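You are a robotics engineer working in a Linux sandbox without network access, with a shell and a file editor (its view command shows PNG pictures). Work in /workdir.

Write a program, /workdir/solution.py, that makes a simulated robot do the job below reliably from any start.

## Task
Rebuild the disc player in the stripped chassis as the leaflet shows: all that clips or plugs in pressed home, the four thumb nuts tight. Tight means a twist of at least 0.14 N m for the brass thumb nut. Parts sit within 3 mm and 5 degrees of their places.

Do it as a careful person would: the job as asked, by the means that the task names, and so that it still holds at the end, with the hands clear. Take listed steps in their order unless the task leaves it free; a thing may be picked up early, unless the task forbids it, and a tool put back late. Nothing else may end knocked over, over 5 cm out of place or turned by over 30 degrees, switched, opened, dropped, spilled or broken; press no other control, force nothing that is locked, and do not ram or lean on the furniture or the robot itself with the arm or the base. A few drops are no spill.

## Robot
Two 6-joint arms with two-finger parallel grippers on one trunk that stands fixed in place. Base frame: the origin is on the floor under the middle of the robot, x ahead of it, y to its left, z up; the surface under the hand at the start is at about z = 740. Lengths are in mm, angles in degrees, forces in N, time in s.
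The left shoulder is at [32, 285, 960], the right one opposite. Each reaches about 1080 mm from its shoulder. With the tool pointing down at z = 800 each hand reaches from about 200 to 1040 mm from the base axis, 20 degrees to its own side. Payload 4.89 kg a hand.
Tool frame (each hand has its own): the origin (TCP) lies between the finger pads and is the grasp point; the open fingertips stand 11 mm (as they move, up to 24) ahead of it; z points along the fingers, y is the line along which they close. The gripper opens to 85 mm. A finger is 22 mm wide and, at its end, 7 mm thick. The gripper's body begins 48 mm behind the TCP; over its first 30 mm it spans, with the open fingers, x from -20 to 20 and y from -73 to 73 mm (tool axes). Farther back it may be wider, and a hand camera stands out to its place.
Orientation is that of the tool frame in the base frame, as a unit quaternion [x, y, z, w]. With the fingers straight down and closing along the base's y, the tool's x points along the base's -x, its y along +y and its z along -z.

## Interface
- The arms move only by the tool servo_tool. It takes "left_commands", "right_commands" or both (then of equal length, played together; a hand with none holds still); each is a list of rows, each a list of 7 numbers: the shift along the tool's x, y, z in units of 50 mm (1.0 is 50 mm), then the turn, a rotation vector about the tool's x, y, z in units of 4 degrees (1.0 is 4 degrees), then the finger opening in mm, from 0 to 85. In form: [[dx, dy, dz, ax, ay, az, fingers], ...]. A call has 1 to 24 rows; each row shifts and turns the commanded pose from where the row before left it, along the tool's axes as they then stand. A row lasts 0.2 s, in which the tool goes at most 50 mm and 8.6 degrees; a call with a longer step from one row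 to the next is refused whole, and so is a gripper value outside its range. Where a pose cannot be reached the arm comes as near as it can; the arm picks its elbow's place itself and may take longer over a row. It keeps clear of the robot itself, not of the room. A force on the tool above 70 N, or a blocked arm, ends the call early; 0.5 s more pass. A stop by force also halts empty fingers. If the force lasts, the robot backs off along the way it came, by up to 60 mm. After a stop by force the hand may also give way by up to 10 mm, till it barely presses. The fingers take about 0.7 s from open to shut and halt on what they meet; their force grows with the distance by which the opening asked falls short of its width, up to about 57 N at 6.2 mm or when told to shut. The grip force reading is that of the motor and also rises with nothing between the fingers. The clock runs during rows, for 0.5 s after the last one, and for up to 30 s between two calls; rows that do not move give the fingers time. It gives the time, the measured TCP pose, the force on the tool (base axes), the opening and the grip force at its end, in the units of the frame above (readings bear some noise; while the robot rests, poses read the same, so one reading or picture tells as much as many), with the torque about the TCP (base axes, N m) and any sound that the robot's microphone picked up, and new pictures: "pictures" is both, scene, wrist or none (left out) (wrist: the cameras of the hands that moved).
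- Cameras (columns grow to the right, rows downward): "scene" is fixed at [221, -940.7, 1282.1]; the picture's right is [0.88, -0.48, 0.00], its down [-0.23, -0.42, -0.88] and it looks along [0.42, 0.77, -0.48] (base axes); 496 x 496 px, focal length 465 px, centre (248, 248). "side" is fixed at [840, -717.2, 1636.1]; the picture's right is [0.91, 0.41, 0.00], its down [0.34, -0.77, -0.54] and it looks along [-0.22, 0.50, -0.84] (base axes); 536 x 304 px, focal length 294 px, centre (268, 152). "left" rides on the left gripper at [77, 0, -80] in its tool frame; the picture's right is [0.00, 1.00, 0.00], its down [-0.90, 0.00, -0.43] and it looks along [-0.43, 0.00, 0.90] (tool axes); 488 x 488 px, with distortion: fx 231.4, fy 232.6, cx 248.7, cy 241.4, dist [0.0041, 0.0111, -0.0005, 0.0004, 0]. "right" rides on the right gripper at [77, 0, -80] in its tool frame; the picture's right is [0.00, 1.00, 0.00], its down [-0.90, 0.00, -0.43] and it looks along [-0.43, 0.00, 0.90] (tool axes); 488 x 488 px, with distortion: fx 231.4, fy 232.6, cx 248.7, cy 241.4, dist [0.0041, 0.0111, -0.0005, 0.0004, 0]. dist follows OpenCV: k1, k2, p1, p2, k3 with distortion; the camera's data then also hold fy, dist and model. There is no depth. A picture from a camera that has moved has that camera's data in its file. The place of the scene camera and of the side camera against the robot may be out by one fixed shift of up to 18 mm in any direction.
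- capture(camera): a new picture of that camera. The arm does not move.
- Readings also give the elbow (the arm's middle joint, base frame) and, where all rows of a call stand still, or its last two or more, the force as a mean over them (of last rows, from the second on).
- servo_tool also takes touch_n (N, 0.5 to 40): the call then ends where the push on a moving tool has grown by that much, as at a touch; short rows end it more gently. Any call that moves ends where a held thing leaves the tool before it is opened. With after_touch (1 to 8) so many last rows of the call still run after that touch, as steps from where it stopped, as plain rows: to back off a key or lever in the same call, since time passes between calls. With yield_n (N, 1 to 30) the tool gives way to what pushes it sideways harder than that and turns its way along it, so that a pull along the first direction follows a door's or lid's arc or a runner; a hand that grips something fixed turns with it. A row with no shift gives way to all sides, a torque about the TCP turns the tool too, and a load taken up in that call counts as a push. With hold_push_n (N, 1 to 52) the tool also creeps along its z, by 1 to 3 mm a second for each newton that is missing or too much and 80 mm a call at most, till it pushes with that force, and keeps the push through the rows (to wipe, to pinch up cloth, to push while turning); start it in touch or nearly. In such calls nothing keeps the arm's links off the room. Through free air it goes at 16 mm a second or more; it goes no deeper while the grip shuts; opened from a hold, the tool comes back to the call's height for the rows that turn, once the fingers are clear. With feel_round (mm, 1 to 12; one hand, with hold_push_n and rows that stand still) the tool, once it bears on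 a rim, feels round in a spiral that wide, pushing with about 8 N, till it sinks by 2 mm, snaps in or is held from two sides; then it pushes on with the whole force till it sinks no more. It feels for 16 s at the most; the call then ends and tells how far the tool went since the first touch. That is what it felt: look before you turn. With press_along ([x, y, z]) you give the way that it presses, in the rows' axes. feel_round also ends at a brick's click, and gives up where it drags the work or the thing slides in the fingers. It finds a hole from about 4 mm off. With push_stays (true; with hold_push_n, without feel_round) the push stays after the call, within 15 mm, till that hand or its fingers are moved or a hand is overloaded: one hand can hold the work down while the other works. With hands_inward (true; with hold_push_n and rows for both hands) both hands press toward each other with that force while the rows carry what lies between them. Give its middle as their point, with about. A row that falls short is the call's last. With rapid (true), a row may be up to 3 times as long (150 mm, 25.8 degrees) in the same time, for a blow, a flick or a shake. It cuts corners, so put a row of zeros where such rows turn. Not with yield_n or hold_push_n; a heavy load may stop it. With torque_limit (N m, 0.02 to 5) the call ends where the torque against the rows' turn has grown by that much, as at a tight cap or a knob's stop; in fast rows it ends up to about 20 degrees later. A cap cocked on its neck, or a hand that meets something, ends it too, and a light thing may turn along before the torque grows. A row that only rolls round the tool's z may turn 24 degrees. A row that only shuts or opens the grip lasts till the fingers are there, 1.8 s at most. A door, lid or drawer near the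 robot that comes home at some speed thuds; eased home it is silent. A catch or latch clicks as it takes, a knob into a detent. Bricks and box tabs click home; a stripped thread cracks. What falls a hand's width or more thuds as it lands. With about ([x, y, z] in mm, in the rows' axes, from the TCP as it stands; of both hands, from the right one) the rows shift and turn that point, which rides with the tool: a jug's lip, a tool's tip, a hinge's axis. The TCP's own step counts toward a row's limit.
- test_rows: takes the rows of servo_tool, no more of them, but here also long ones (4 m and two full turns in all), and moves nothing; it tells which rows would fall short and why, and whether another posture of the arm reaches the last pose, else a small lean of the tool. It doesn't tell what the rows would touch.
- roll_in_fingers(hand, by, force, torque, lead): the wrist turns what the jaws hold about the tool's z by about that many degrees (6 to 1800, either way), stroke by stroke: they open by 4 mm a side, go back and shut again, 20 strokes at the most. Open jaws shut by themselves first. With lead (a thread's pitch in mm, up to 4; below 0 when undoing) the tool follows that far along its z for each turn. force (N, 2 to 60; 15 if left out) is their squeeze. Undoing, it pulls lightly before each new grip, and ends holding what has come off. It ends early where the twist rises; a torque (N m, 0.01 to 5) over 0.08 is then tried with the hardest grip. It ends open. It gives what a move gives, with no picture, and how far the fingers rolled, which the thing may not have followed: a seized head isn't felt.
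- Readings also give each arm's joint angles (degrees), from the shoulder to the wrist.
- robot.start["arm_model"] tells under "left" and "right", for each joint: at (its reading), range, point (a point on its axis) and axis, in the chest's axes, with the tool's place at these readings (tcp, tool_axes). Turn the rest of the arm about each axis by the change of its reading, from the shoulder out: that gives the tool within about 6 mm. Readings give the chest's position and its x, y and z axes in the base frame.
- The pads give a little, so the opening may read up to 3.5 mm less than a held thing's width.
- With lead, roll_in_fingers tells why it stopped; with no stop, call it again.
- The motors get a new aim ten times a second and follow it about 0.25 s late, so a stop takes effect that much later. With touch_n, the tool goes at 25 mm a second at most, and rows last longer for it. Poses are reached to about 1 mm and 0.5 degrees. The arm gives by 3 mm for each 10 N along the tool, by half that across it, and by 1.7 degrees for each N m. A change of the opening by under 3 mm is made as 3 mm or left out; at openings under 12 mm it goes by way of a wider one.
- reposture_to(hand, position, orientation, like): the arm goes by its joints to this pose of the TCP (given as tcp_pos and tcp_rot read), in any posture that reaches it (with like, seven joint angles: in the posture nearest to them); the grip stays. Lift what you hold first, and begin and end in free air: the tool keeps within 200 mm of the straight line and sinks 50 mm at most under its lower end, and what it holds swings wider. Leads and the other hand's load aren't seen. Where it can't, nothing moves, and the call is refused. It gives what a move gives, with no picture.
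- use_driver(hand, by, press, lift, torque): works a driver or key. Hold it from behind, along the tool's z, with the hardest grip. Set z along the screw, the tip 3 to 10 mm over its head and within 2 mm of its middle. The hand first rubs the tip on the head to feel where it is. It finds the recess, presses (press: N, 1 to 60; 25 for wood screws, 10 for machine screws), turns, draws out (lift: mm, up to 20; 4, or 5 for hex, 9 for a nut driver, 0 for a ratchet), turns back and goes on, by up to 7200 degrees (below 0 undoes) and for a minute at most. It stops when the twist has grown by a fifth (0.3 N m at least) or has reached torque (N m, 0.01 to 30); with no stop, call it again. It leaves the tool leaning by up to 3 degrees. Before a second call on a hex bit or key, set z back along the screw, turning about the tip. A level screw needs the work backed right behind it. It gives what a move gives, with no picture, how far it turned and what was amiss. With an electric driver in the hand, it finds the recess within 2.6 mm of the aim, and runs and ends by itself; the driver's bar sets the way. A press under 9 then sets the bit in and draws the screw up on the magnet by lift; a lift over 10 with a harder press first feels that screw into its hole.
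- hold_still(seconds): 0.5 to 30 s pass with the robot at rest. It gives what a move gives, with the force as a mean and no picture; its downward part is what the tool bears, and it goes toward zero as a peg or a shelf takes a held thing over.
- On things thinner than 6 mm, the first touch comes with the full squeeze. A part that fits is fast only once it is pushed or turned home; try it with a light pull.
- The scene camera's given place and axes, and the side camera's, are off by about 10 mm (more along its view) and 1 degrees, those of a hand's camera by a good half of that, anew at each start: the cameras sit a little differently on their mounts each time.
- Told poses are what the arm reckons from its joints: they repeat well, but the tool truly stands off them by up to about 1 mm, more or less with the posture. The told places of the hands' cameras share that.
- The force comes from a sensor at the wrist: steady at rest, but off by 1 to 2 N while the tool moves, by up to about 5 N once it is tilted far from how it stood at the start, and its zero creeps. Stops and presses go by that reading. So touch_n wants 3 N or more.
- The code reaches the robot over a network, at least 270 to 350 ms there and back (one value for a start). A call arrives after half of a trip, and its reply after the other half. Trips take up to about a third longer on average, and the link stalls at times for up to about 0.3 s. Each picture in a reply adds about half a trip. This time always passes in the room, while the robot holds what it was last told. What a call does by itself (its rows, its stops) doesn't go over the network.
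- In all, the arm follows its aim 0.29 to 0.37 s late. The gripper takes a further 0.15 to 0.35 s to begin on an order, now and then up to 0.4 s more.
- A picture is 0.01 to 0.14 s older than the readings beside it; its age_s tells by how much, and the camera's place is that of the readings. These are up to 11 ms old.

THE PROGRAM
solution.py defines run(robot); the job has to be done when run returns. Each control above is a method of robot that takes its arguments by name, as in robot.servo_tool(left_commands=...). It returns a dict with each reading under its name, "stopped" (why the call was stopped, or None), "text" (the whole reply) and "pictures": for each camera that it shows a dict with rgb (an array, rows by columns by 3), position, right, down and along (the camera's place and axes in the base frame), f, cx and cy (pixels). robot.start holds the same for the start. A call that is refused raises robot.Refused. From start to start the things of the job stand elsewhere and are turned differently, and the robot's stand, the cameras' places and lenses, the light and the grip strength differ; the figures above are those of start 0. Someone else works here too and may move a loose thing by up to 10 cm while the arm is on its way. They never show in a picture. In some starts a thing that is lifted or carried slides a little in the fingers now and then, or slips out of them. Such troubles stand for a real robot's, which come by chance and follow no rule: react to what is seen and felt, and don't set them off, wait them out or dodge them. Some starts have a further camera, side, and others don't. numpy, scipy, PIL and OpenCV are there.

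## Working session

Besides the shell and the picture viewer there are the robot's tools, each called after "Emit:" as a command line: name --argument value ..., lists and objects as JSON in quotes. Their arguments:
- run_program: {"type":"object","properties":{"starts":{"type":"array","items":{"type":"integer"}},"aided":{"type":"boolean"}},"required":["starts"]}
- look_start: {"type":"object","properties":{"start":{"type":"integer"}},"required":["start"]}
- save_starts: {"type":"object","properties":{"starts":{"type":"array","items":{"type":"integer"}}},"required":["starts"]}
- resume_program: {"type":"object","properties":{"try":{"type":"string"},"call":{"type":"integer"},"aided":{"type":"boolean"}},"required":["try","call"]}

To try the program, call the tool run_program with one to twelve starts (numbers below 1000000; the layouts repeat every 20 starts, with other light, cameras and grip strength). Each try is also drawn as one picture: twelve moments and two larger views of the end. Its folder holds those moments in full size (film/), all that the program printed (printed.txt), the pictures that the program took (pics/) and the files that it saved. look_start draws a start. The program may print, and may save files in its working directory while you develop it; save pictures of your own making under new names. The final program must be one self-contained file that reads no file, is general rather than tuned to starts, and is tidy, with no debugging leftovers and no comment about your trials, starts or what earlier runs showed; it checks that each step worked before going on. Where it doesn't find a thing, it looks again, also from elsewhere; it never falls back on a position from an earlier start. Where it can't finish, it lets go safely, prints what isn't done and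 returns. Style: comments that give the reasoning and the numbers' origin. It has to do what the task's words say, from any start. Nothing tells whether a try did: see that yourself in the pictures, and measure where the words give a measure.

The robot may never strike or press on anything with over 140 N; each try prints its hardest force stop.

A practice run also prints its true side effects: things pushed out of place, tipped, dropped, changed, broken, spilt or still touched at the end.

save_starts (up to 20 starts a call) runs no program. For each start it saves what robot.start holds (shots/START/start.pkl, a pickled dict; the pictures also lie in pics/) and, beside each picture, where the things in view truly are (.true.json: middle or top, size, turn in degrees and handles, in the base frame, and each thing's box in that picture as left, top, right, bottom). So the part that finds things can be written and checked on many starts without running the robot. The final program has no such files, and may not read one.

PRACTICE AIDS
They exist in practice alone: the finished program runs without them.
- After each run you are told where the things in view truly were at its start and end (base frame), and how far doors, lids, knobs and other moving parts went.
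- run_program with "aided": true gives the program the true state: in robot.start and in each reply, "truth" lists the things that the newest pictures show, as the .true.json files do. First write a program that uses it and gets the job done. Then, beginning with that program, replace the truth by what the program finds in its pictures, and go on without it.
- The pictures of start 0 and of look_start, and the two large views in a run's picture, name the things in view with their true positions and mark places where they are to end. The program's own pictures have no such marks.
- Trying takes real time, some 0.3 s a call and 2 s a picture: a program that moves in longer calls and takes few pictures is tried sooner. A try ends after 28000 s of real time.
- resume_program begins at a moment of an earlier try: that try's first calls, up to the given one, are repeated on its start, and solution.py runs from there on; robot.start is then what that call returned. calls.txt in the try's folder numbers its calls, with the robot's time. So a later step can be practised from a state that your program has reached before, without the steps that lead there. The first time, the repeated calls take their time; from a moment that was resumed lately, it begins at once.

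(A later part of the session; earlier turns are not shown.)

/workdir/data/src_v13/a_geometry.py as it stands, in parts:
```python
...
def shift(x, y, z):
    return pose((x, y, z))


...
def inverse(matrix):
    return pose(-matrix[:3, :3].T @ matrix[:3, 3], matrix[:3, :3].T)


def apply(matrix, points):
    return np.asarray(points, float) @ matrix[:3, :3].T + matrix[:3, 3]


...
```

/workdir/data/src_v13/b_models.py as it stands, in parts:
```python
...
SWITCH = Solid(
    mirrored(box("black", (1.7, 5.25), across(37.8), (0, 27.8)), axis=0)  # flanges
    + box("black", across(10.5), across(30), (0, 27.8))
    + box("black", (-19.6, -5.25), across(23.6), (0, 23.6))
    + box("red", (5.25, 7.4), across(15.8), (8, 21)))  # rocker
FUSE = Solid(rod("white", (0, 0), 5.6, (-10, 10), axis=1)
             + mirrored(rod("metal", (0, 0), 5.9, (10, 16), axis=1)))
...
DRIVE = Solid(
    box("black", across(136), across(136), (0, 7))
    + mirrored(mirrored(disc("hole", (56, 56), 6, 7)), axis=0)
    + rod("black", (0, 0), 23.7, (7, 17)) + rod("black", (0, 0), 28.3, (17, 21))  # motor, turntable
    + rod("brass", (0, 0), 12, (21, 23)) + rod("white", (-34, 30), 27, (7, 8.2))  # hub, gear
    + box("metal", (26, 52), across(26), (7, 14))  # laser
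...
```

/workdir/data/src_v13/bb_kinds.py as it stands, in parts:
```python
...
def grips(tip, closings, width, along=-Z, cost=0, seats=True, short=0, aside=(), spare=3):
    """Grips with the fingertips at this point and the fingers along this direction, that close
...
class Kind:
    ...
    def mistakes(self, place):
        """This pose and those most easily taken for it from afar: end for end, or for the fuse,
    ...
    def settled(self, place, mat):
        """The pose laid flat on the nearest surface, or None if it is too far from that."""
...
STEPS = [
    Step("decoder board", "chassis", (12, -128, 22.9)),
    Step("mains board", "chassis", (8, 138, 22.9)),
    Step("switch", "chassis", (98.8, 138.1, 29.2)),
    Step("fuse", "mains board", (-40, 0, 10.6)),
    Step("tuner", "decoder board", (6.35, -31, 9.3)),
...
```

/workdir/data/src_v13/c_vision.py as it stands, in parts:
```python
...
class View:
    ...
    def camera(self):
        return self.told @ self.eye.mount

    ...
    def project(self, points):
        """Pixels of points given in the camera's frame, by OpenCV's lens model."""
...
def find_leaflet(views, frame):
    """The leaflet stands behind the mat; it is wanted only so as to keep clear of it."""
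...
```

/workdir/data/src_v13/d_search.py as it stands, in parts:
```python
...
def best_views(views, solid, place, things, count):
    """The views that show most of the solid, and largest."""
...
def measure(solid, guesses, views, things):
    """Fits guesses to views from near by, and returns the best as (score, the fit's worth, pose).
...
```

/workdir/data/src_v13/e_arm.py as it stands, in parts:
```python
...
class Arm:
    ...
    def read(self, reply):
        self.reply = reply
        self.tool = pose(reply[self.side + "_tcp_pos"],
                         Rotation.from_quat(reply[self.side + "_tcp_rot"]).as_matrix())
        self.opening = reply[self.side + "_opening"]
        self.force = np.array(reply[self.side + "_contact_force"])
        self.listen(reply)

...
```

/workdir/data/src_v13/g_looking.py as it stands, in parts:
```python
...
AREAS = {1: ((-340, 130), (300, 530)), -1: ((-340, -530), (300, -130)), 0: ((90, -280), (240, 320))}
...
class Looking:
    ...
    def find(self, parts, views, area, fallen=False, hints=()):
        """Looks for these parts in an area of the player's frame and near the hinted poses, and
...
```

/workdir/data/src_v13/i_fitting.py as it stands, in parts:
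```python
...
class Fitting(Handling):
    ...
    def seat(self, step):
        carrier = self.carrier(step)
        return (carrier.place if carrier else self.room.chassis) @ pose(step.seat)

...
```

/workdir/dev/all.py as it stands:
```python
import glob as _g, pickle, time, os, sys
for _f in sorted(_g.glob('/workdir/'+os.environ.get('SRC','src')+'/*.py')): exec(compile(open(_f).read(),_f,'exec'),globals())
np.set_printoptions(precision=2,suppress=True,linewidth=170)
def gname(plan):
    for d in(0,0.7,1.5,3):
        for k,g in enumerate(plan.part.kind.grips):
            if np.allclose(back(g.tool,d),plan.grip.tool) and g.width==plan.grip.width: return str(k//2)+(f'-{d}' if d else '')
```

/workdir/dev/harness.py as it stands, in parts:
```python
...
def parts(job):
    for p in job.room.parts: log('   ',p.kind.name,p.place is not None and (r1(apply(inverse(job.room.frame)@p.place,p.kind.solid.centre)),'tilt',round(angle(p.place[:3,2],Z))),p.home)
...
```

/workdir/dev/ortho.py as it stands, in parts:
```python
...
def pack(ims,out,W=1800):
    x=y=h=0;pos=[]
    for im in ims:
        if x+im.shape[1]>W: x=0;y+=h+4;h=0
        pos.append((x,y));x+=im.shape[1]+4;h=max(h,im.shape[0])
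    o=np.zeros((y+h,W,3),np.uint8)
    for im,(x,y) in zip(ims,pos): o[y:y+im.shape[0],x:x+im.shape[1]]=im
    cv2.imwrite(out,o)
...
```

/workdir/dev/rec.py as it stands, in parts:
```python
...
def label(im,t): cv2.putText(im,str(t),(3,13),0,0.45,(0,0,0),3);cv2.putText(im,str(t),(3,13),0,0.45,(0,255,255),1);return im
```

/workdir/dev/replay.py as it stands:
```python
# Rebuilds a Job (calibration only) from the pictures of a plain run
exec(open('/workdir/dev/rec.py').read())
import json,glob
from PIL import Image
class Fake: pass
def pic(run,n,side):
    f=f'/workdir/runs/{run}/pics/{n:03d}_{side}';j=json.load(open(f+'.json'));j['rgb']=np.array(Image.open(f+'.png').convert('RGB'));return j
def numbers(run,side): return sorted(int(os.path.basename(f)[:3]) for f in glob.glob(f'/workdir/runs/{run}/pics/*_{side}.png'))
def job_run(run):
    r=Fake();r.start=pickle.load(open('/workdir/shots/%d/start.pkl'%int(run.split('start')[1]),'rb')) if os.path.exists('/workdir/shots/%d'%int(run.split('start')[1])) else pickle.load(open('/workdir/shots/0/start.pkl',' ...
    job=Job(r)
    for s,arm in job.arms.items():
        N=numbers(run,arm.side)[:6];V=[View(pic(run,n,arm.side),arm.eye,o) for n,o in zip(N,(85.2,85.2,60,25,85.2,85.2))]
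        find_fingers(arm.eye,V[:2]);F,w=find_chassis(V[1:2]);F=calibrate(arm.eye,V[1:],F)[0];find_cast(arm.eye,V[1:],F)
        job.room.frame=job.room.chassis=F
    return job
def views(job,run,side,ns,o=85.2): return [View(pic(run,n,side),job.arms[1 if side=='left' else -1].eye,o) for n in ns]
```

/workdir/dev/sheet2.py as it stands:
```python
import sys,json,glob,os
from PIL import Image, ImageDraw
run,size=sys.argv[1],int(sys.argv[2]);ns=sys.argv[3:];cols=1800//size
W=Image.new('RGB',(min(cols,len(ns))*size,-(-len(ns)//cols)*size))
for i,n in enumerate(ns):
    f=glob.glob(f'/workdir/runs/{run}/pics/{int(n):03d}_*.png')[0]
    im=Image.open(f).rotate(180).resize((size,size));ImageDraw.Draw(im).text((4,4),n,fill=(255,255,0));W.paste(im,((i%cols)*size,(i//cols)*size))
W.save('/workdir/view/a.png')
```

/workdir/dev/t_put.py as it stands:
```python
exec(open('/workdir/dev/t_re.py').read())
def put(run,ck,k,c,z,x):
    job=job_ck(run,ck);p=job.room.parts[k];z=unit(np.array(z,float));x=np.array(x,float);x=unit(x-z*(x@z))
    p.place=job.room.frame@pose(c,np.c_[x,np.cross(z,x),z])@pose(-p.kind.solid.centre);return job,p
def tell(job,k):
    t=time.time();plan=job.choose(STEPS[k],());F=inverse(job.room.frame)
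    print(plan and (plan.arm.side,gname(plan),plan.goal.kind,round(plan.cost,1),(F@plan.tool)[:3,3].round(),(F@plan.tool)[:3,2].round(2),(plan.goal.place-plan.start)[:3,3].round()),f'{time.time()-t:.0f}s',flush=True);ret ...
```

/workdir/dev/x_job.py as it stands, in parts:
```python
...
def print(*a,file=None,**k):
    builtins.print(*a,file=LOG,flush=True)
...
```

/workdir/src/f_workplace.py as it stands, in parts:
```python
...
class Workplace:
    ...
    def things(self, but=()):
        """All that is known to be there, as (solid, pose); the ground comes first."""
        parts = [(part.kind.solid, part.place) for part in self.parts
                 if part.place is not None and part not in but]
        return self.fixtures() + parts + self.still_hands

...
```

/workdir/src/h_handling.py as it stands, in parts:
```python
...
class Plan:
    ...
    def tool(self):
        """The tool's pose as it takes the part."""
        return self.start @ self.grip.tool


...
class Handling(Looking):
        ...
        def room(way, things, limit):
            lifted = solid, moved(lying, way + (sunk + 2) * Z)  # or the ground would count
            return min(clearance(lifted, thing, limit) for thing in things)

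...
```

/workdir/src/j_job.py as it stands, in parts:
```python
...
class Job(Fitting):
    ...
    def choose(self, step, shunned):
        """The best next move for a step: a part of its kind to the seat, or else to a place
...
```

View /workdir/view/a.png

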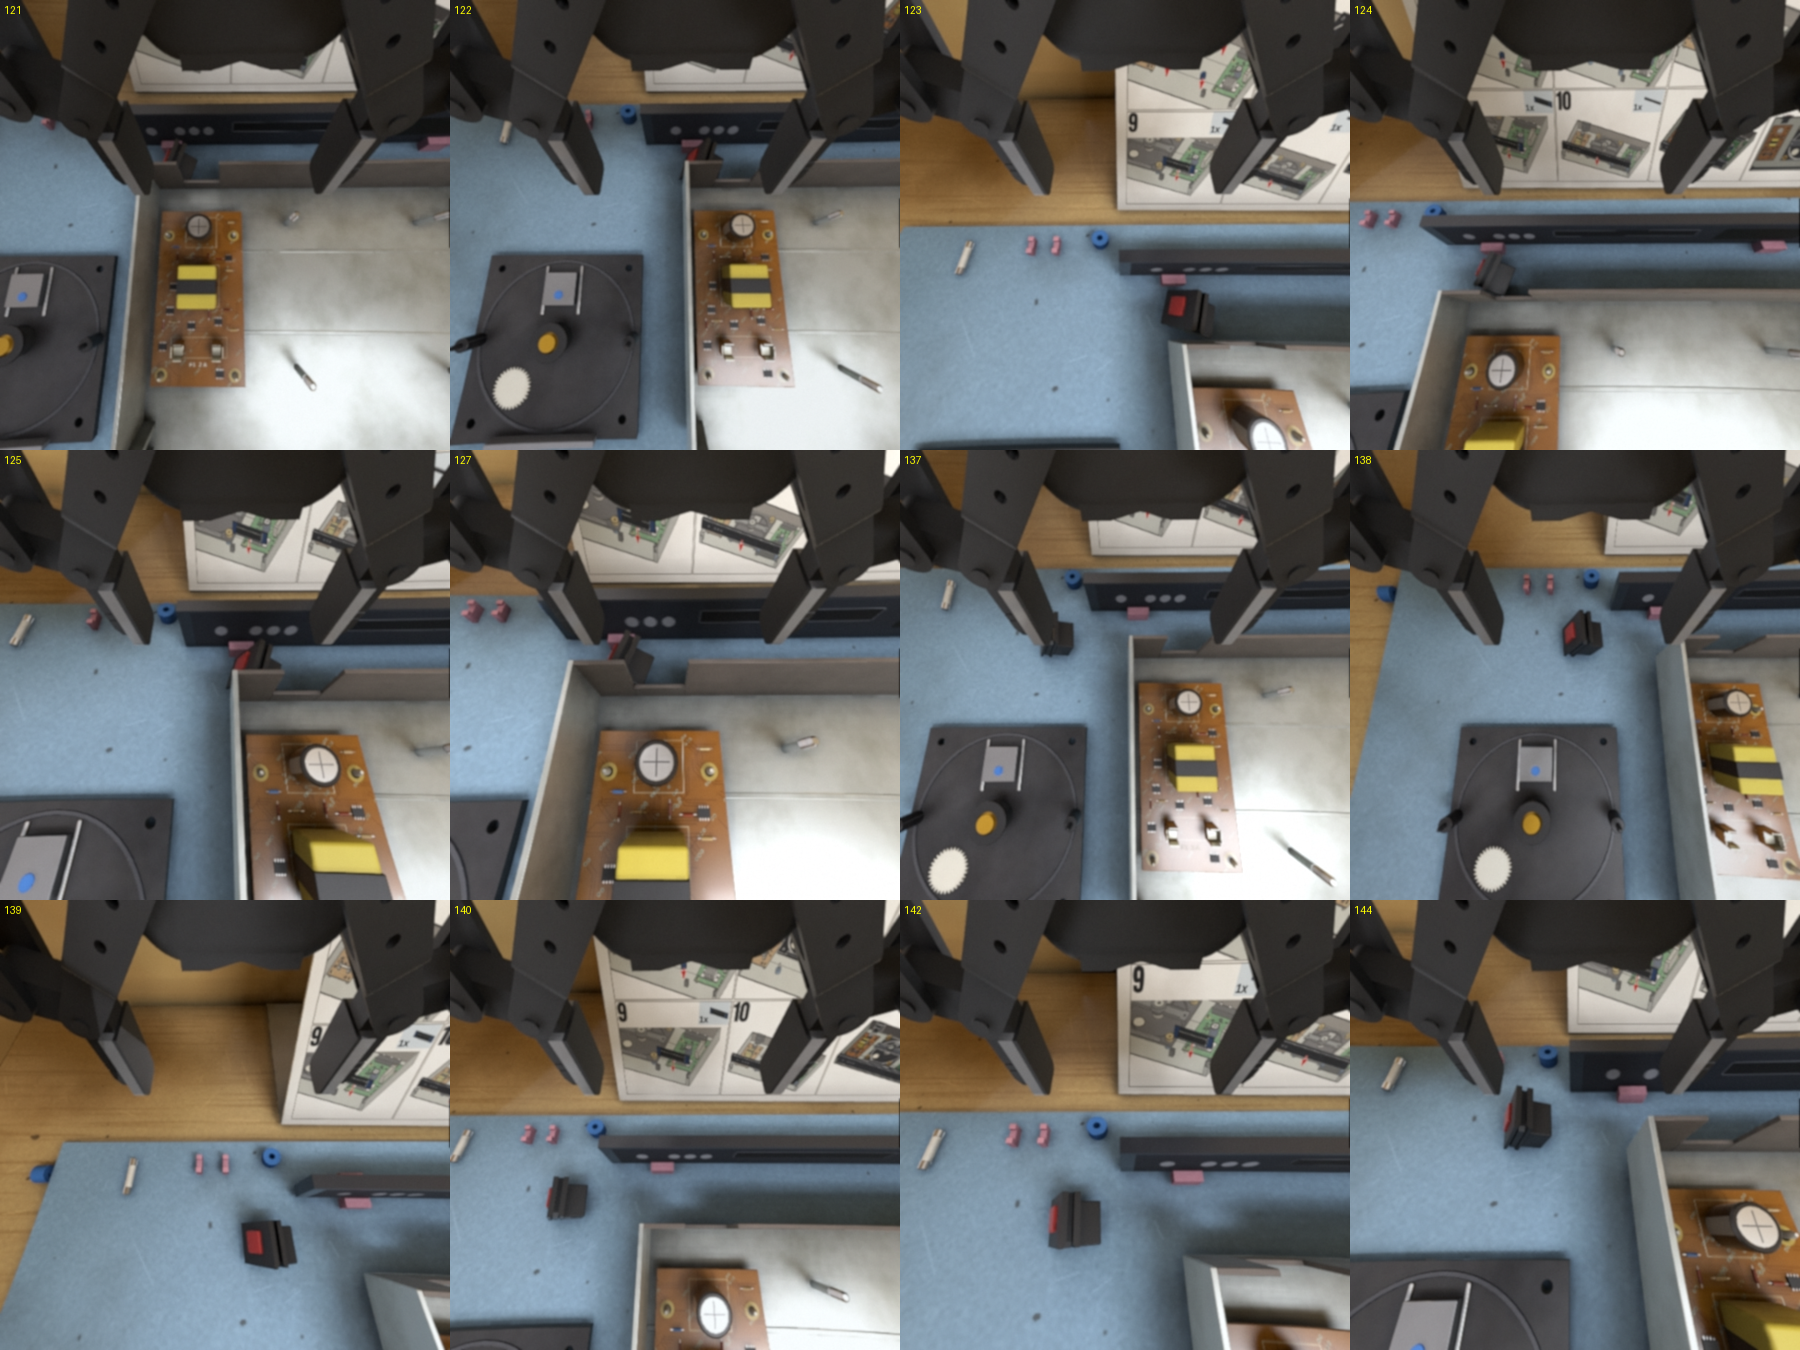

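```bash
cd /workdir && cat /tmp/t204.py; cat dev/rec.py | head -60; cat dev/sub.py; cat dev/t_plan.py; ls dev
```

```text
exec(open('/workdir/dev/replay.py').read())
run='061_start204';job=job_run(run);R=job.room;K=KINDS['damper']
for i in range(8): R.parts[i].place=job.seat(STEPS[i]);R.parts[i].home=True
R.parts[10].place=shift(597,210,748)
part=R.parts[8];ims=[]
L=shift(751,285,755)@turn(Z,120)@turn(X,90)@pose(-DAMPER.centre)
for ns in ((285,286),(292,293),(304,305),(315,316),(327,328)):
    V=views(job,run,'left',ns);part.place=L
    s,w,p=measure(DAMPER,[part.place],V,[]);flat=K.settled(p,R.frame[2,3])
    lw=[round(fit(DAMPER,p,[v],play(DAMPER,p)/10,[],4)[1],2) for v in V]
    print(ns,'score',round(s,2),'worth',round(w,2),lw,apply(p,DAMPER.centre).round(1),p[:3,2].round(2),'bottom',round(DAMPER.bottom(p)-R.frame[2,3],1),flat is not None,end=' ')
    ims+=[overlay(v,[(DAMPER,p)],crop=14,size=280) for v in V]
    if flat is not None:
        fl,fw=fit(DAMPER,flat,V,play(DAMPER,flat)*(0.67,0.67,0.1,0.015,0.015,1),[],6);print(round(fw,2),end=' ')
        if fw>w-.09: p=fl
    part.place=p;sh=[]
    for k in range(4):
        pl=job.choose(STEPS[8],sh);print(f'[{pl.goal.kind}{pl.goal.cost} {pl.cost:.1f} lean{angle(pl.tool[:3,2],-Z):.0f}]',end='');sh.append(pl.tool)
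    print()
pack(ims)
exec(open('/workdir/dev/all.py').read())
def recording(n):
    D=pickle.load(open(f'/workdir/data/s{n}.pkl','rb'));E={};V={'left':[],'right':[]}
    for tag,h,p,g,T in D['log']:
        if h not in E: E[h]=Eye(inverse(T)@told_place(p))
        v=View(p,E[h],g);v.tag=tag;v.T=T;V[h].append(v)
    f=f'/workdir/data/cal{n}.pkl'
    if os.path.exists(f):
        c=pickle.load(open(f,'rb'));D['frame']=c['frame']
        for h in E: E[h].mount=c[h];find_cast(E[h],V[h],D['frame'])
    return D,E,V
def overlay(v,items,k=1.,gain=1.4,crop=None,size=None):
    """items: (solid, world pose[, things])"""
    P=[]
    for it in items:
        e=v.edges(it[0],it[1],it[2] if len(it)>2 else (),2) if it[1] is not None else Edges(v,it[0],inverse(v.eye.on_tool),[],2,1)
        if len(e): P.append(e.pixels)
    P=np.vstack(P) if P else np.zeros((0,2))
    lo,hi=np.array([0,0]),np.array([488,488])
    if crop and len(P): lo=np.maximum(P.min(0)-crop,0).astype(int);hi=np.minimum(P.max(0)+crop,487).astype(int)
    if size: k=size/(hi-lo).max()
    im=cv2.resize(np.ascontiguousarray(v.rgb[lo[1]:hi[1],lo[0]:hi[0],::-1]),None,fx=k,fy=k,interpolation=cv2.INTER_CUBIC);im=(255*(im/255.)**(1/gain)).astype(np.uint8)
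    for p in (P-lo+.5)*k-.5: cv2.circle(im,tuple(np.rint(p*8).astype(int).tolist()),5,(255,0,255),-1,cv2.LINE_AA,3)
    return np.ascontiguousarray(im[::-1,::-1])
def pack(ims,out='/workdir/view/a.png',W=1800):
    x=y=h=0;pos=[]
    for im in ims:
        if x+im.shape[1]>W: x=0;y+=h+4;h=0
        pos.append((x,y));x+=im.shape[1]+4;h=max(h,im.shape[0])
    o=np.zeros((y+h,max(x+im.shape[1] for im,(x,y) in zip(ims,pos)),3),np.uint8)
    for im,(x,y) in zip(ims,pos): o[y:y+im.shape[0],x:x+im.shape[1]]=im
    cv2.imwrite(out,o)
def label(im,t): cv2.putText(im,str(t),(3,13),0,0.45,(0,0,0),3);cv2.putText(im,str(t),(3,13),0,0.45,(0,255,255),1);return im
def sub(f,a,b):
    f='/workdir/src/'+[x for x in __import__('os').listdir('/workdir/src') if x.startswith(f+'_')][0]
    s=open(f).read(); assert s.count(a)==1,(f,a,s.count(a)); open(f,'w').write(s.replace(a,b))
def between(f,a,z,b):
    f='/workdir/src/'+[x for x in __import__('os').listdir('/workdir/src') if x.startswith(f+'_')][0]
    s=open(f).read(); assert s.count(a)==1,(f,a,s.count(a)); i=s.index(a); j=s.index(z,i+1) if z else len(s); open(f,'w').write(s[:i]+b+s[j:])
exec(open('/workdir/dev/rec.py').read())
class Fake: pass
def job_of(n):
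    D=pickle.load(open(f'/workdir/data/s{n}.pkl','rb'));c=pickle.load(open(f'/workdir/data/cal{n}.pkl','rb'));r=Fake();r.start=dict(D['start']);r.start['text']=''
    fake=dict(position=[0,0,0],right=[1,0,0],down=[0,1,0],along=[0,0,1]);r.start['pictures']=dict(left=fake,right=fake)
    job=Job(r);R=job.room;R.frame=R.chassis=c['frame']
    for name,s,p in pickle.load(open(f'/workdir/data/det{n}.pkl','rb')):
        f=KINDS[name].settled(p,R.frame[2,3]);next(q for q in R.parts if q.kind.name==name and q.place is None).place=p if f is None else f
    lf=pickle.load(open('/workdir/data/leaf.pkl','rb'));R.leaflet=lf.get(n,R.leaflet)
    R.parts[17].place=R.frame@shift(157,40,0)
    return job
def dry(job,plan):
    R=job.room;arm=plan.arm;K=plan.part.kind;tool=plan.start@plan.grip.tool;hold=inverse(plan.grip.tool);msg=''
    park=shift(400,arm.sign*330,1000)@DOWN;things=R.things();at=park;n=0
    for options in ([(-60, 0, -55), (0, 55, -50), (0, -55, -50), (-30, 0, -70), (0, 0, -80)],[(0, 0, -30), (0, 0, -40)]):
        for o in options:
            spot=tool@shift(*o)
            if R.free(arm,spot,85,things,5) and R.route(arm,at,spot,85,things): at=spot;n+=1;break
    if n<2: msg+=f'!look{n}'
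    over=moved(plan.goal.place,Z*(K.entry+6 if plan.goal.kind!='mat' else plan.grip.short+15))@plan.grip.tool
    if not R.route(arm,moved(tool,20*Z),over,plan.grip.width,R.things([plan.part]),(K.solid,hold)): msg+='!carry'
    plan.part.place=plan.goal.place
    if not R.route(arm,back(moved(plan.goal.place@plan.grip.tool,plan.grip.short*Z),30),park,plan.grip.width+5,R.things()): msg+='!leave'
    return msg
def why(job,part,goals):
    from collections import Counter
    R=job.room;K=part.kind;things=R.things([part]);names={id(v):k for k,v in globals().items() if isinstance(v,Solid)}
    def blk(arm,tool,w,sl):
        if tool[2,2]>=STEEPEST: return None
        if arm.joints(tool) is None or arm.joints(back(tool,45)) is None: return 'reach'
        if not R.reaches(arm,tool) or not R.reaches(arm,back(tool,30)): return 'arm'
        g=[(min(gap(t,o,[th],4) for t,o in ([(moved(tool,1.7*Z),w),(moved(tool,1.7*Z),min(85,w+2*sl))] if th[0] is GROUND else [(back(tool,d),min(85,w+2*sl)) for d in(0,12,30)]))-(th[0] is GROUND),names[id(th[0])]) for th in things];m=min(g)
        return 'ok' if m[0]>=0 else f'{m[1]}{m[0]:.0f}'
    for k,g in enumerate(K.grips):
        if k%2: continue
        a=Counter(blk(arm,s@gg.tool,g.width,2.5) for arm in [job.arms[1 if (inverse(R.frame)@part.place)[1,3]>0 else -1]] for gg in K.grips[k:k+2] for s in (K.spun(part.place,15) if K.spin is not None else [part.place]));a.pop(None,0)
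        b=Counter(blk(arm,moved(o.place@gg.tool,g.short*Z),g.width,2) for arm in [job.arms[1 if (inverse(R.frame)@part.place)[1,3]>0 else -1]] for gg in K.grips[k:k+2] for o in goals if g.seats or o.kind!='seat');b.pop(None,0)
        if a: print('    grip',k//2,dict(a.most_common(5)),'ok' in a,'->',dict(b.most_common(4)))
if __name__=='__main__':
  for n in map(int,sys.argv[1:]):
    job=job_of(n);line='';t0=time.time()
    for step in STEPS:
        chain=[]
        for _ in range(4):
            plan=job.choose(step,())
            if not plan:
                p=next(p for p in job.room.parts if p.kind.name==step.name and not p.home);L=inverse(job.room.frame)@p.place
                if os.environ.get('W'): print('  ',step.name);why(job,p,[Goal(g,0,'seat') for g in p.kind.spun(job.seat(step),30)]+job.resting_places(p))
                chain.append(f'NONE{apply(L,p.kind.solid.centre).round().astype(int).tolist()}z{L[:3,2].round(1).tolist()}'.replace(' ',''));p.place=job.seat(step);p.home=True;break
            chain.append(f'{plan.arm.side[0]}{gname(plan)}{plan.goal.kind[0]}{plan.cost:.1f}'+dry(job,plan))
            if plan.goal.kind=='seat': plan.part.home=True;break
        if len(chain)>1 or not plan or plan.cost>3 or '!' in chain[0]: line+=f' {step.name.split()[-1][:4] if "board" not in step.name else step.name[:4]}:'+'>'.join(chain)
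    print(n-20,f'{time.time()-t0:.0f}s',line,flush=True)
__pycache__
all.py
at.txt
ba.py
build.sh
ch.py
ck.py
crops.py
dims.py
dr.sh
end.py
fits.py
fz.py
harness.py
head.txt
held.py
ld.py
lg.sh
lib0.py
lint.py
ln.sh
m1.py
m2.py
m3.py
m4.py
m5.py
m6.py
mk_cases.py
ortho.py
patch_all.py
patch_drops.py
patch_hint.py
pn.py
rec.py
replay.py
resume.txt
same.py
sheet.py
sheet2.py
slips.py
sm.py
sub.py
t_cal.py
t_cases.py
t_cha.py
t_col.py
t_det.py
t_dim2.py
t_drop.py
t_f.py
t_f2.py
t_f3.py
t_f36.py
t_fall.py
t_feat.py
t_fell.py
t_flat.py
t_held.py
t_held2.py
t_ho.py
t_hold.py
t_hold2.py
t_ik.py
t_kin.py
t_last.py
t_leaf.py
t_nut.py
t_odd.py
t_open.py
t_pan.py
t_plan.py
t_put.py
t_re.py
t_rel.py
t_seated.py
t_self.py
t_shelf.py
t_show.py
t_surv.py
t_sw.py
t_views.py
t_x.py
times.txt
v3.pkl
v4l.pkl
v4r.pkl
v5.pkl
x_1.py
x_2.py
x_body.py
x_fine.py
x_fuse.py
x_fuse2.py
x_fuse3.py
x_job.py
x_shelf.py
x_surv2.py
x_survey.py
```

```bash
cd /workdir && cat > /tmp/t210.py <<'E'
exec(open('/workdir/dev/replay.py').read())
import time
run='067_start210';job=job_run(run);room=job.room
pickle.dump((room.frame,{s:a.eye for s,a in job.arms.items()}),open('/tmp/j210.pkl','wb')) if 0 else None
part=[p for p in room.parts if p.kind.name=='switch'][0]
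V=views(job,run,'left',[137,138,139,140])
job.find([part],V,((0,130),(240,400)),True)
def show(p):
    l=inverse(room.frame)@p;print(np.round(l,2))
show(part.place)
V2=views(job,run,'left',[142,144])
r=measure(SWITCH,part.kind.mistakes(part.place),V2,room.things(but=[part])[1:]);print(r[:2]);show(r[2])
fl=part.kind.settled(r[2],room.frame[2,3]);print(fl is None)
step=STEPS[2]
P=[part.place,r[2]]+([fl] if fl is not None else [])
pickle.dump((room.frame,P),open('/tmp/p210.pkl','wb'))
for p in P:
    part.place=p;t=time.time();pl=job.choose(step,[]);print(pl and (pl.cost,pl.goal.kind,pl.goal.cost,part.kind.grips.index(pl.grip) if pl.grip in part.kind.grips else None, np.round(pl.tool[:3,2],2)),time.time()-t)
E
time python3 /tmp/t210.py
```

```text
[[ -0.05   0.02   1.   104.83]
 [  0.9   -0.43   0.06 250.86]
 [  0.43   0.9    0.    19.6 ]
 [  0.     0.     0.     1.  ]]
(np.float64(0.5872180487528074), np.float64(0.4160328071004046))
[[ -0.05   0.01   1.   105.11]
 [  0.9   -0.43   0.05 251.03]
 [  0.43   0.9    0.01  19.29]
 [  0.     0.     0.     1.  ]]
True
None 1.399505615234375
None 1.3133430480957031
real	0m35.842s
user	0m48.089s
sys	0m0.734s
```

```bash
cd /workdir && ls runs/067_start236/pics | sed -n '1,400p' | grep png | tr '\n' ' ' | sed 's/_left.png/L/g; s/_right.png/R/g' | cut -c1-900; python3 dev/sheet2.py 067_start236 450 104 105 115 116 117 118 120 121; cat dev/t_fall.py | head -40
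```

```text
000L 000R 000_scene.png 000_side.png 002L 003L 005L 006L 008L 009L 011L 012L 013L 015L 016L 017L 019L 020L 023R 024R 026R 027R 029R 030R 032R 033R 034R 036R 037R 039R 040R 042R 043R 045R 053R 061R 064L 065L 072L 085L 086L 088L 097L 103L 104L 105L 112L 114L 115L 116L 117L 118L 119L 121L 122L 123L 124L 126L 127L 128L 129L 130L 131L 133L 134L 137R 138R 139R 140R 141R 142R 143R 145R 146R 149L 150L 151L 152L 155R 156R 157R 158R 161L 162L 163L 164L 167R 168R 169R 170R 171R 173R 174R 175R 177L 178L 180L 181L 182L 183L 184L 185L 186L 189R 190R 191R 192R 193R 194R 195R 196R 197R 200L 201L 202L 203L 205R 206R 207R 208R 211L 212L 213L 214L 217R 218R 219R 220R 221R 222R 223R 224R 
import sys;A=sys.argv[1:];sys.argv=sys.argv[:1]
exec(open('/workdir/dev/t_plan.py').read())
for n in map(int,A):
    job=job_of(n);R=job.room;rng=np.random.default_rng(n)
    for k,step in enumerate(STEPS):
        part=next(p for p in R.parts if p.kind.name==step.name and not p.home);K=part.kind;S=K.solid
        for j,(rest,_) in enumerate(K.falls):
            p=pose(R.free_spot(K.side or 1,[part],1))@turn(Z,rng.uniform(0,360))@rest@pose(-S.centre);part.place=moved(p,Z*(R.frame[2,3]-S.bottom(p)));o=[];t=time.time()
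            for _ in range(5):
                plan=job.choose(step,())
                o.append(plan and f'{plan.arm.side[0]}{gname(plan)}{plan.goal.kind[0]}')
                if not plan or plan.goal.kind=='seat': break
                part.place=plan.goal.place
            print(n,K.name,j,o,f'{time.time()-t:.0f}s',flush=True)
        part.place=job.seat(step);part.home=TrueTraceback (most recent call last):
  File "/workdir/dev/sheet2.py", line 6, in <module>
    f=glob.glob(f'/workdir/runs/{run}/pics/{int(n):03d}_*.png')[0]
      ~~~~~~~~~~~~~~~~~~~~~~~~~~~~~~~~~~~~~~~~~~~~~~~~~~~~~~~~~^^^
IndexError: list index out of range
```

View /workdir/view/a.png

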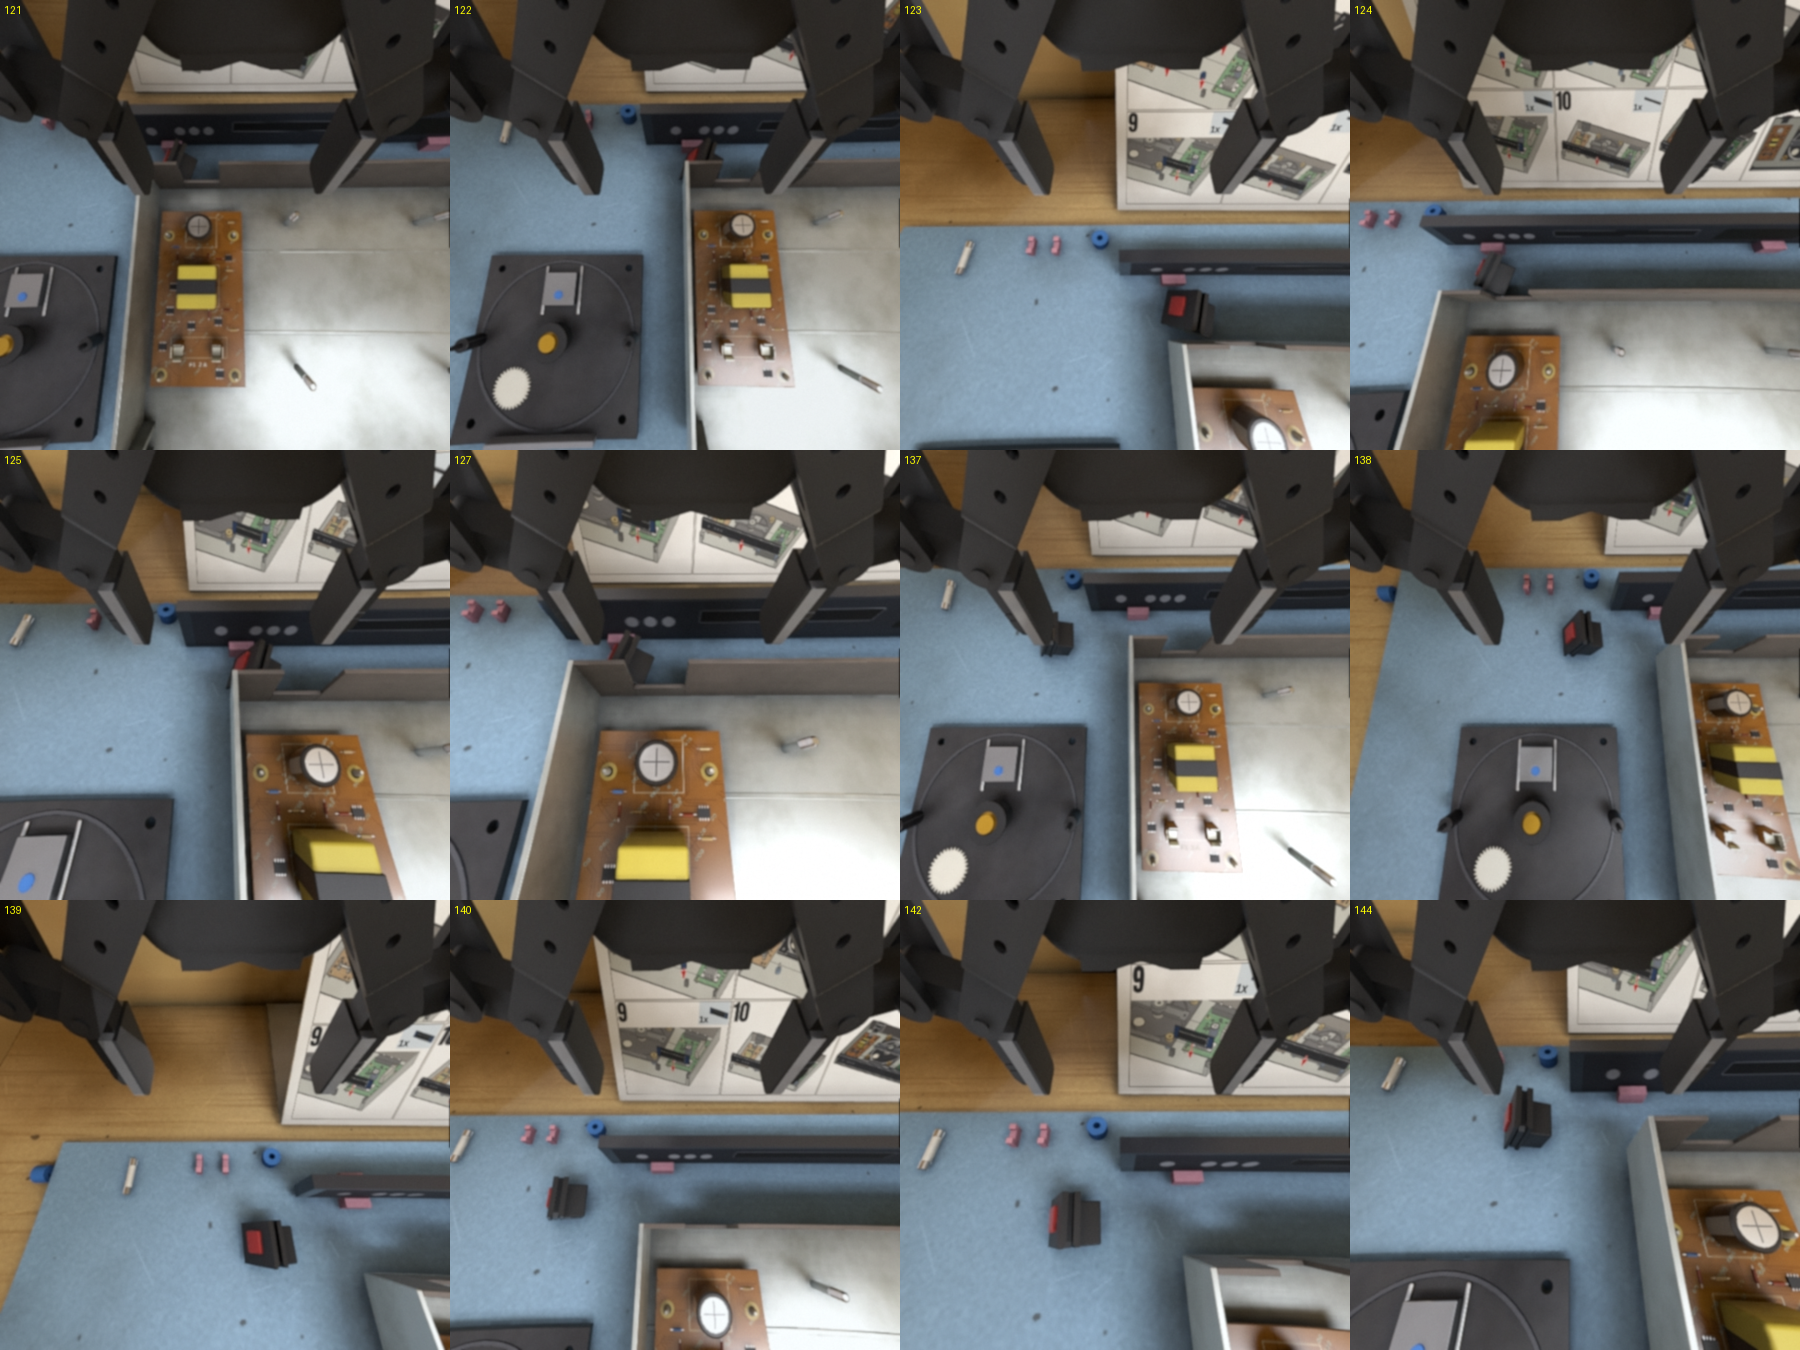

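```bash
cd /workdir && python3 dev/sheet2.py 067_start236 450 104 105 115 116 117 118 16 17
```

```text
(no output)
```

View /workdir/view/a.png

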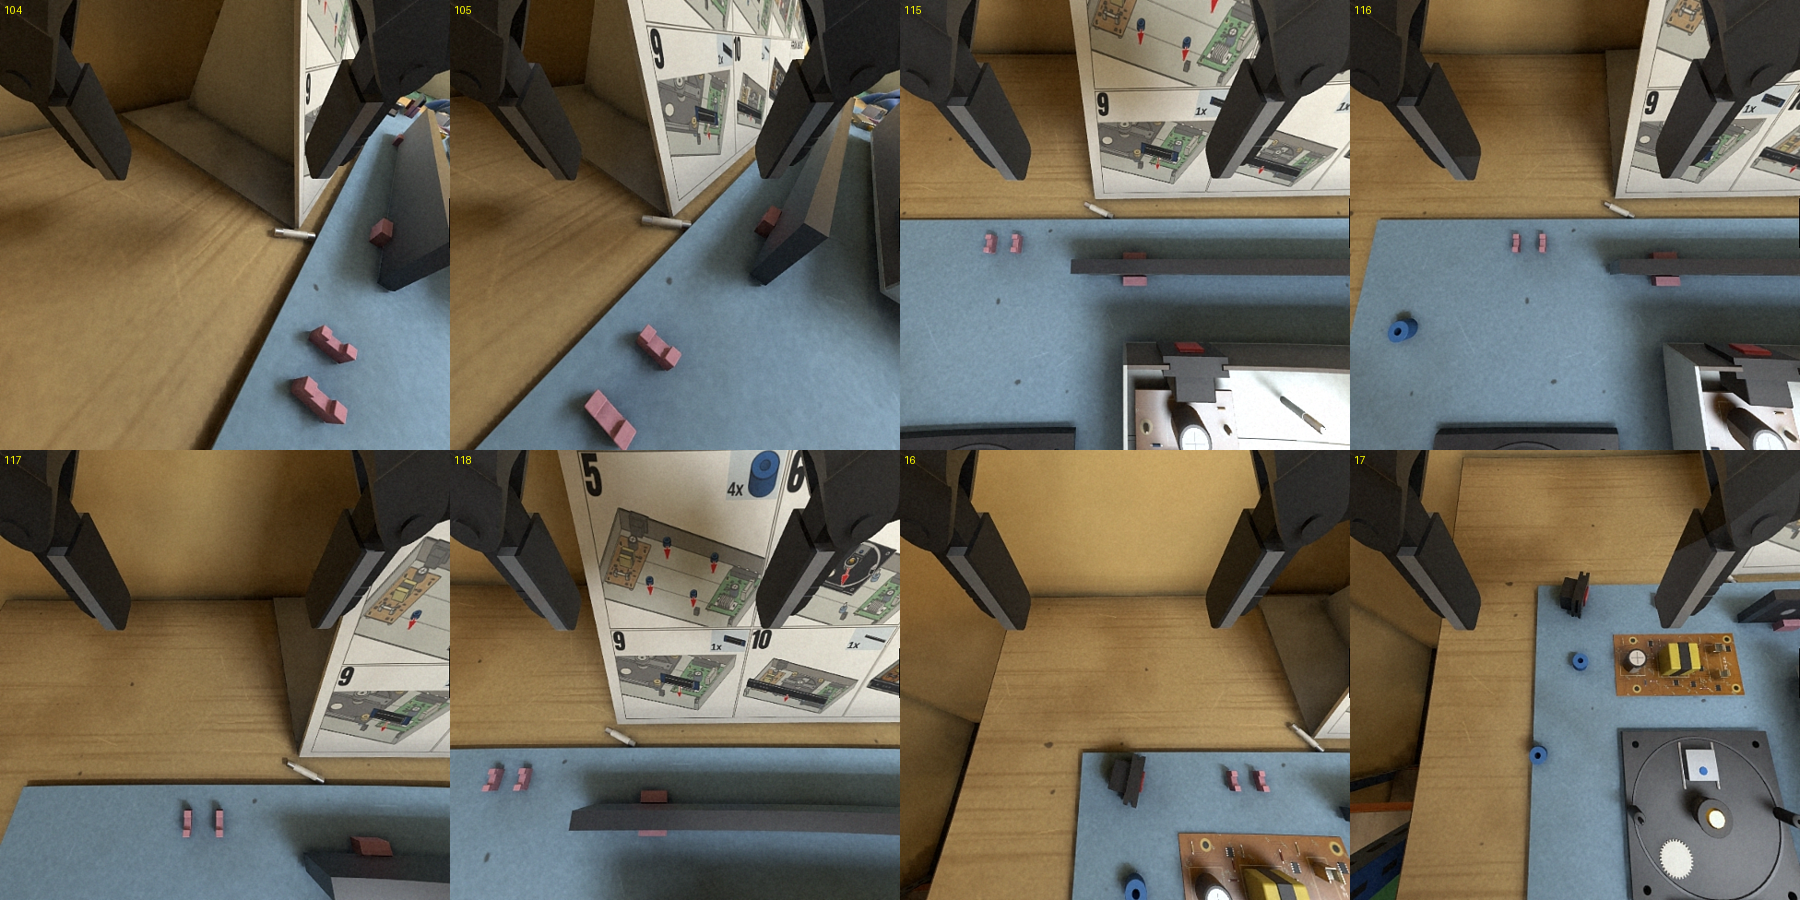

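```bash
cd /workdir && cat > /tmp/t236.py <<'E'
exec(open('/workdir/dev/replay.py').read())
import time
run='067_start236';job=job_run(run);room=job.room
part=[p for p in room.parts if p.kind.name=='fuse'][0]
L=views(job,run,'left',[3,5,6,8,9,13,15,16])+views(job,run,'right',[24,26,27,29,30,34,36,37])
lf,w=find_leaflet(L,room.frame);print(w);room.leaflet=inverse(room.frame)@lf
for i in range(3): room.parts[i].place=job.seat(STEPS[i]);room.parts[i].home=True
room.parts[17].place=room.frame@shift(157,40,0)
def show(p):
    l=inverse(room.frame)@p;print(np.round(l[:3,3],1),np.round(l[:3,1],2))
show(lf);print(room.frame[:3,3],room.frame[:3,0])
job.find([part],views(job,run,'left',[115,116,117,118]),((100,100),(340,340)),True)
show(part.place);P=[part.place]
V2=views(job,run,'left',[104,105]);part.place=None
job.find([part],V2,((100,100),(340,340)),False)
r=measure(FUSE,part.kind.mistakes(part.place),V2,room.things(but=[part])[1:]);print(r[:2]);show(r[2]);P.append(part.kind.settled(r[2],room.frame[2,3]))
pickle.dump((room.frame,room.leaflet,P),open('/tmp/p236.pkl','wb'))
for p in P:
    part.place=p;t=time.time();pl=job.choose(STEPS[3],[]);print(pl and (pl.cost,pl.goal.kind,pl.goal.cost,np.round(pl.grip.tool[:3,3],1), np.round(pl.tool[:3,2],2)),time.time()-t)
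E
time python3 /tmp/t236.py; cat /tmp/t12.py
```

```text
0.48769266538739614
[218.4  -0.5  -2.3] [0. 1. 0.]
[676.92  75.12 747.57] [ 1.  0. -0.]
[216.2 203.6  -5.2] [-0.46 -0.89  0.01]
(np.float64(0.4638013223176434), np.float64(0.3393077075311405))
[220.2 214.3  -4.8] [-0.79 -0.61 -0.01]
None 0.9819936752319336
(np.float64(71.78074158849957), 'shove', 0, array([  9.9, -10.7,  27.2]), array([ 0., -0., -1.])) 12.360243320465088
exec(open('/workdir/dev/t_put.py').read())
for a in [('044_start160',547,17,(131.2,20.8,12.3),(-0.89,0.01,-0.46),(-0.46,-0.01,0.89)),('044_start158',552,17,(124.5,105.6,5.1),(-1,-0.04,-0.2),(-0.2,0,1)),('044_start150',484,16,(-56,-217,4.7),(0,1,0),(0,0,-1)),('044_start150',484,16,(-56.9,-187.4,16.7),(0,0.41,0.91),(0,-0.91,0.41)),('044_start151',488,16,(179.5,-337.4,18.2),(0.1,1,-0.04),(-0.4,0,-0.9)),('044_start156',841,16,(-86.3,-8,20.1),(-1,0,0),(0,0,1)),('044_start158',552,17,(138.2,38.6,15.1),(-0.9,0,-0.42),(-0.42,0,0.9)),('044_start160',547,17,(131.2,20.6,12.4),(0.92,0,0.38),(0.38,0,-0.92)),('044_start154',539,17,(69,8,55.5),(1,0,0),(0,0.06,-1))]:
    job,p=put(*a);tell(job,a[2])
real	0m30.946s
user	0m37.318s
sys	0m0.482s
```

```bash
cd /workdir && cat > /tmp/t224.py <<'E'
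exec(open('/workdir/dev/replay.py').read())
run='067_start224';job=job_run(run);room=job.room
drive=room.parts[10]
N=numbers(run,'left');print(N[:60])
V=views(job,run,'left',N[6:15])
job.find([drive],V,AREAS[1]);print(np.round(inverse(room.frame)@drive.place,2))
pickle.dump((room.frame,drive.place),open('/tmp/p224.pkl','wb'))
ims=[]
for z in (9,11):
  for v in best_views(V,DRIVE,drive.place,[],4):
    xs,ys=np.meshgrid(np.arange(10,70,.15),np.arange(-30,30,.15))
    P=apply(inverse(v.camera)@drive.place,np.dstack([xs,ys,z+0*xs]));px=v.project(P).astype(np.float32)
    im=cv2.remap(np.ascontiguousarray(v.rgb[...,::-1]),px[...,0],px[...,1],cv2.INTER_CUBIC)
    for k in range(0,400,67): cv2.line(im,(k,0),(k,400),(0,255,255),1);cv2.line(im,(0,k),(400,k),(0,255,255),1)
    ims.append(label(im,np.round(apply(inverse(drive.place),v.camera[:3,3])).astype(int).tolist()))
pack(ims)
E
time python3 /tmp/t224.py
```

```text
[0, 2, 3, 5, 6, 8, 9, 11, 12, 13, 15, 16, 17, 19, 20, 64, 66, 73, 84, 87, 88, 97, 101, 102, 104, 112, 119, 121, 122, 124, 126, 127, 128, 129, 130, 131, 133, 134, 135, 144, 160, 178, 182, 184, 186, 187, 188, 189, 190, 197, 200, 204, 207, 208, 209, 210, 211, 212, 219, 223]
[[  1.    -0.    -0.   -29.3 ]
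 [  0.     1.    -0.01 284.41]
 [  0.     0.01   1.    -0.4 ]
 [  0.     0.     0.     1.  ]]
real	0m14.055s
user	0m15.611s
sys	0m0.472s
```

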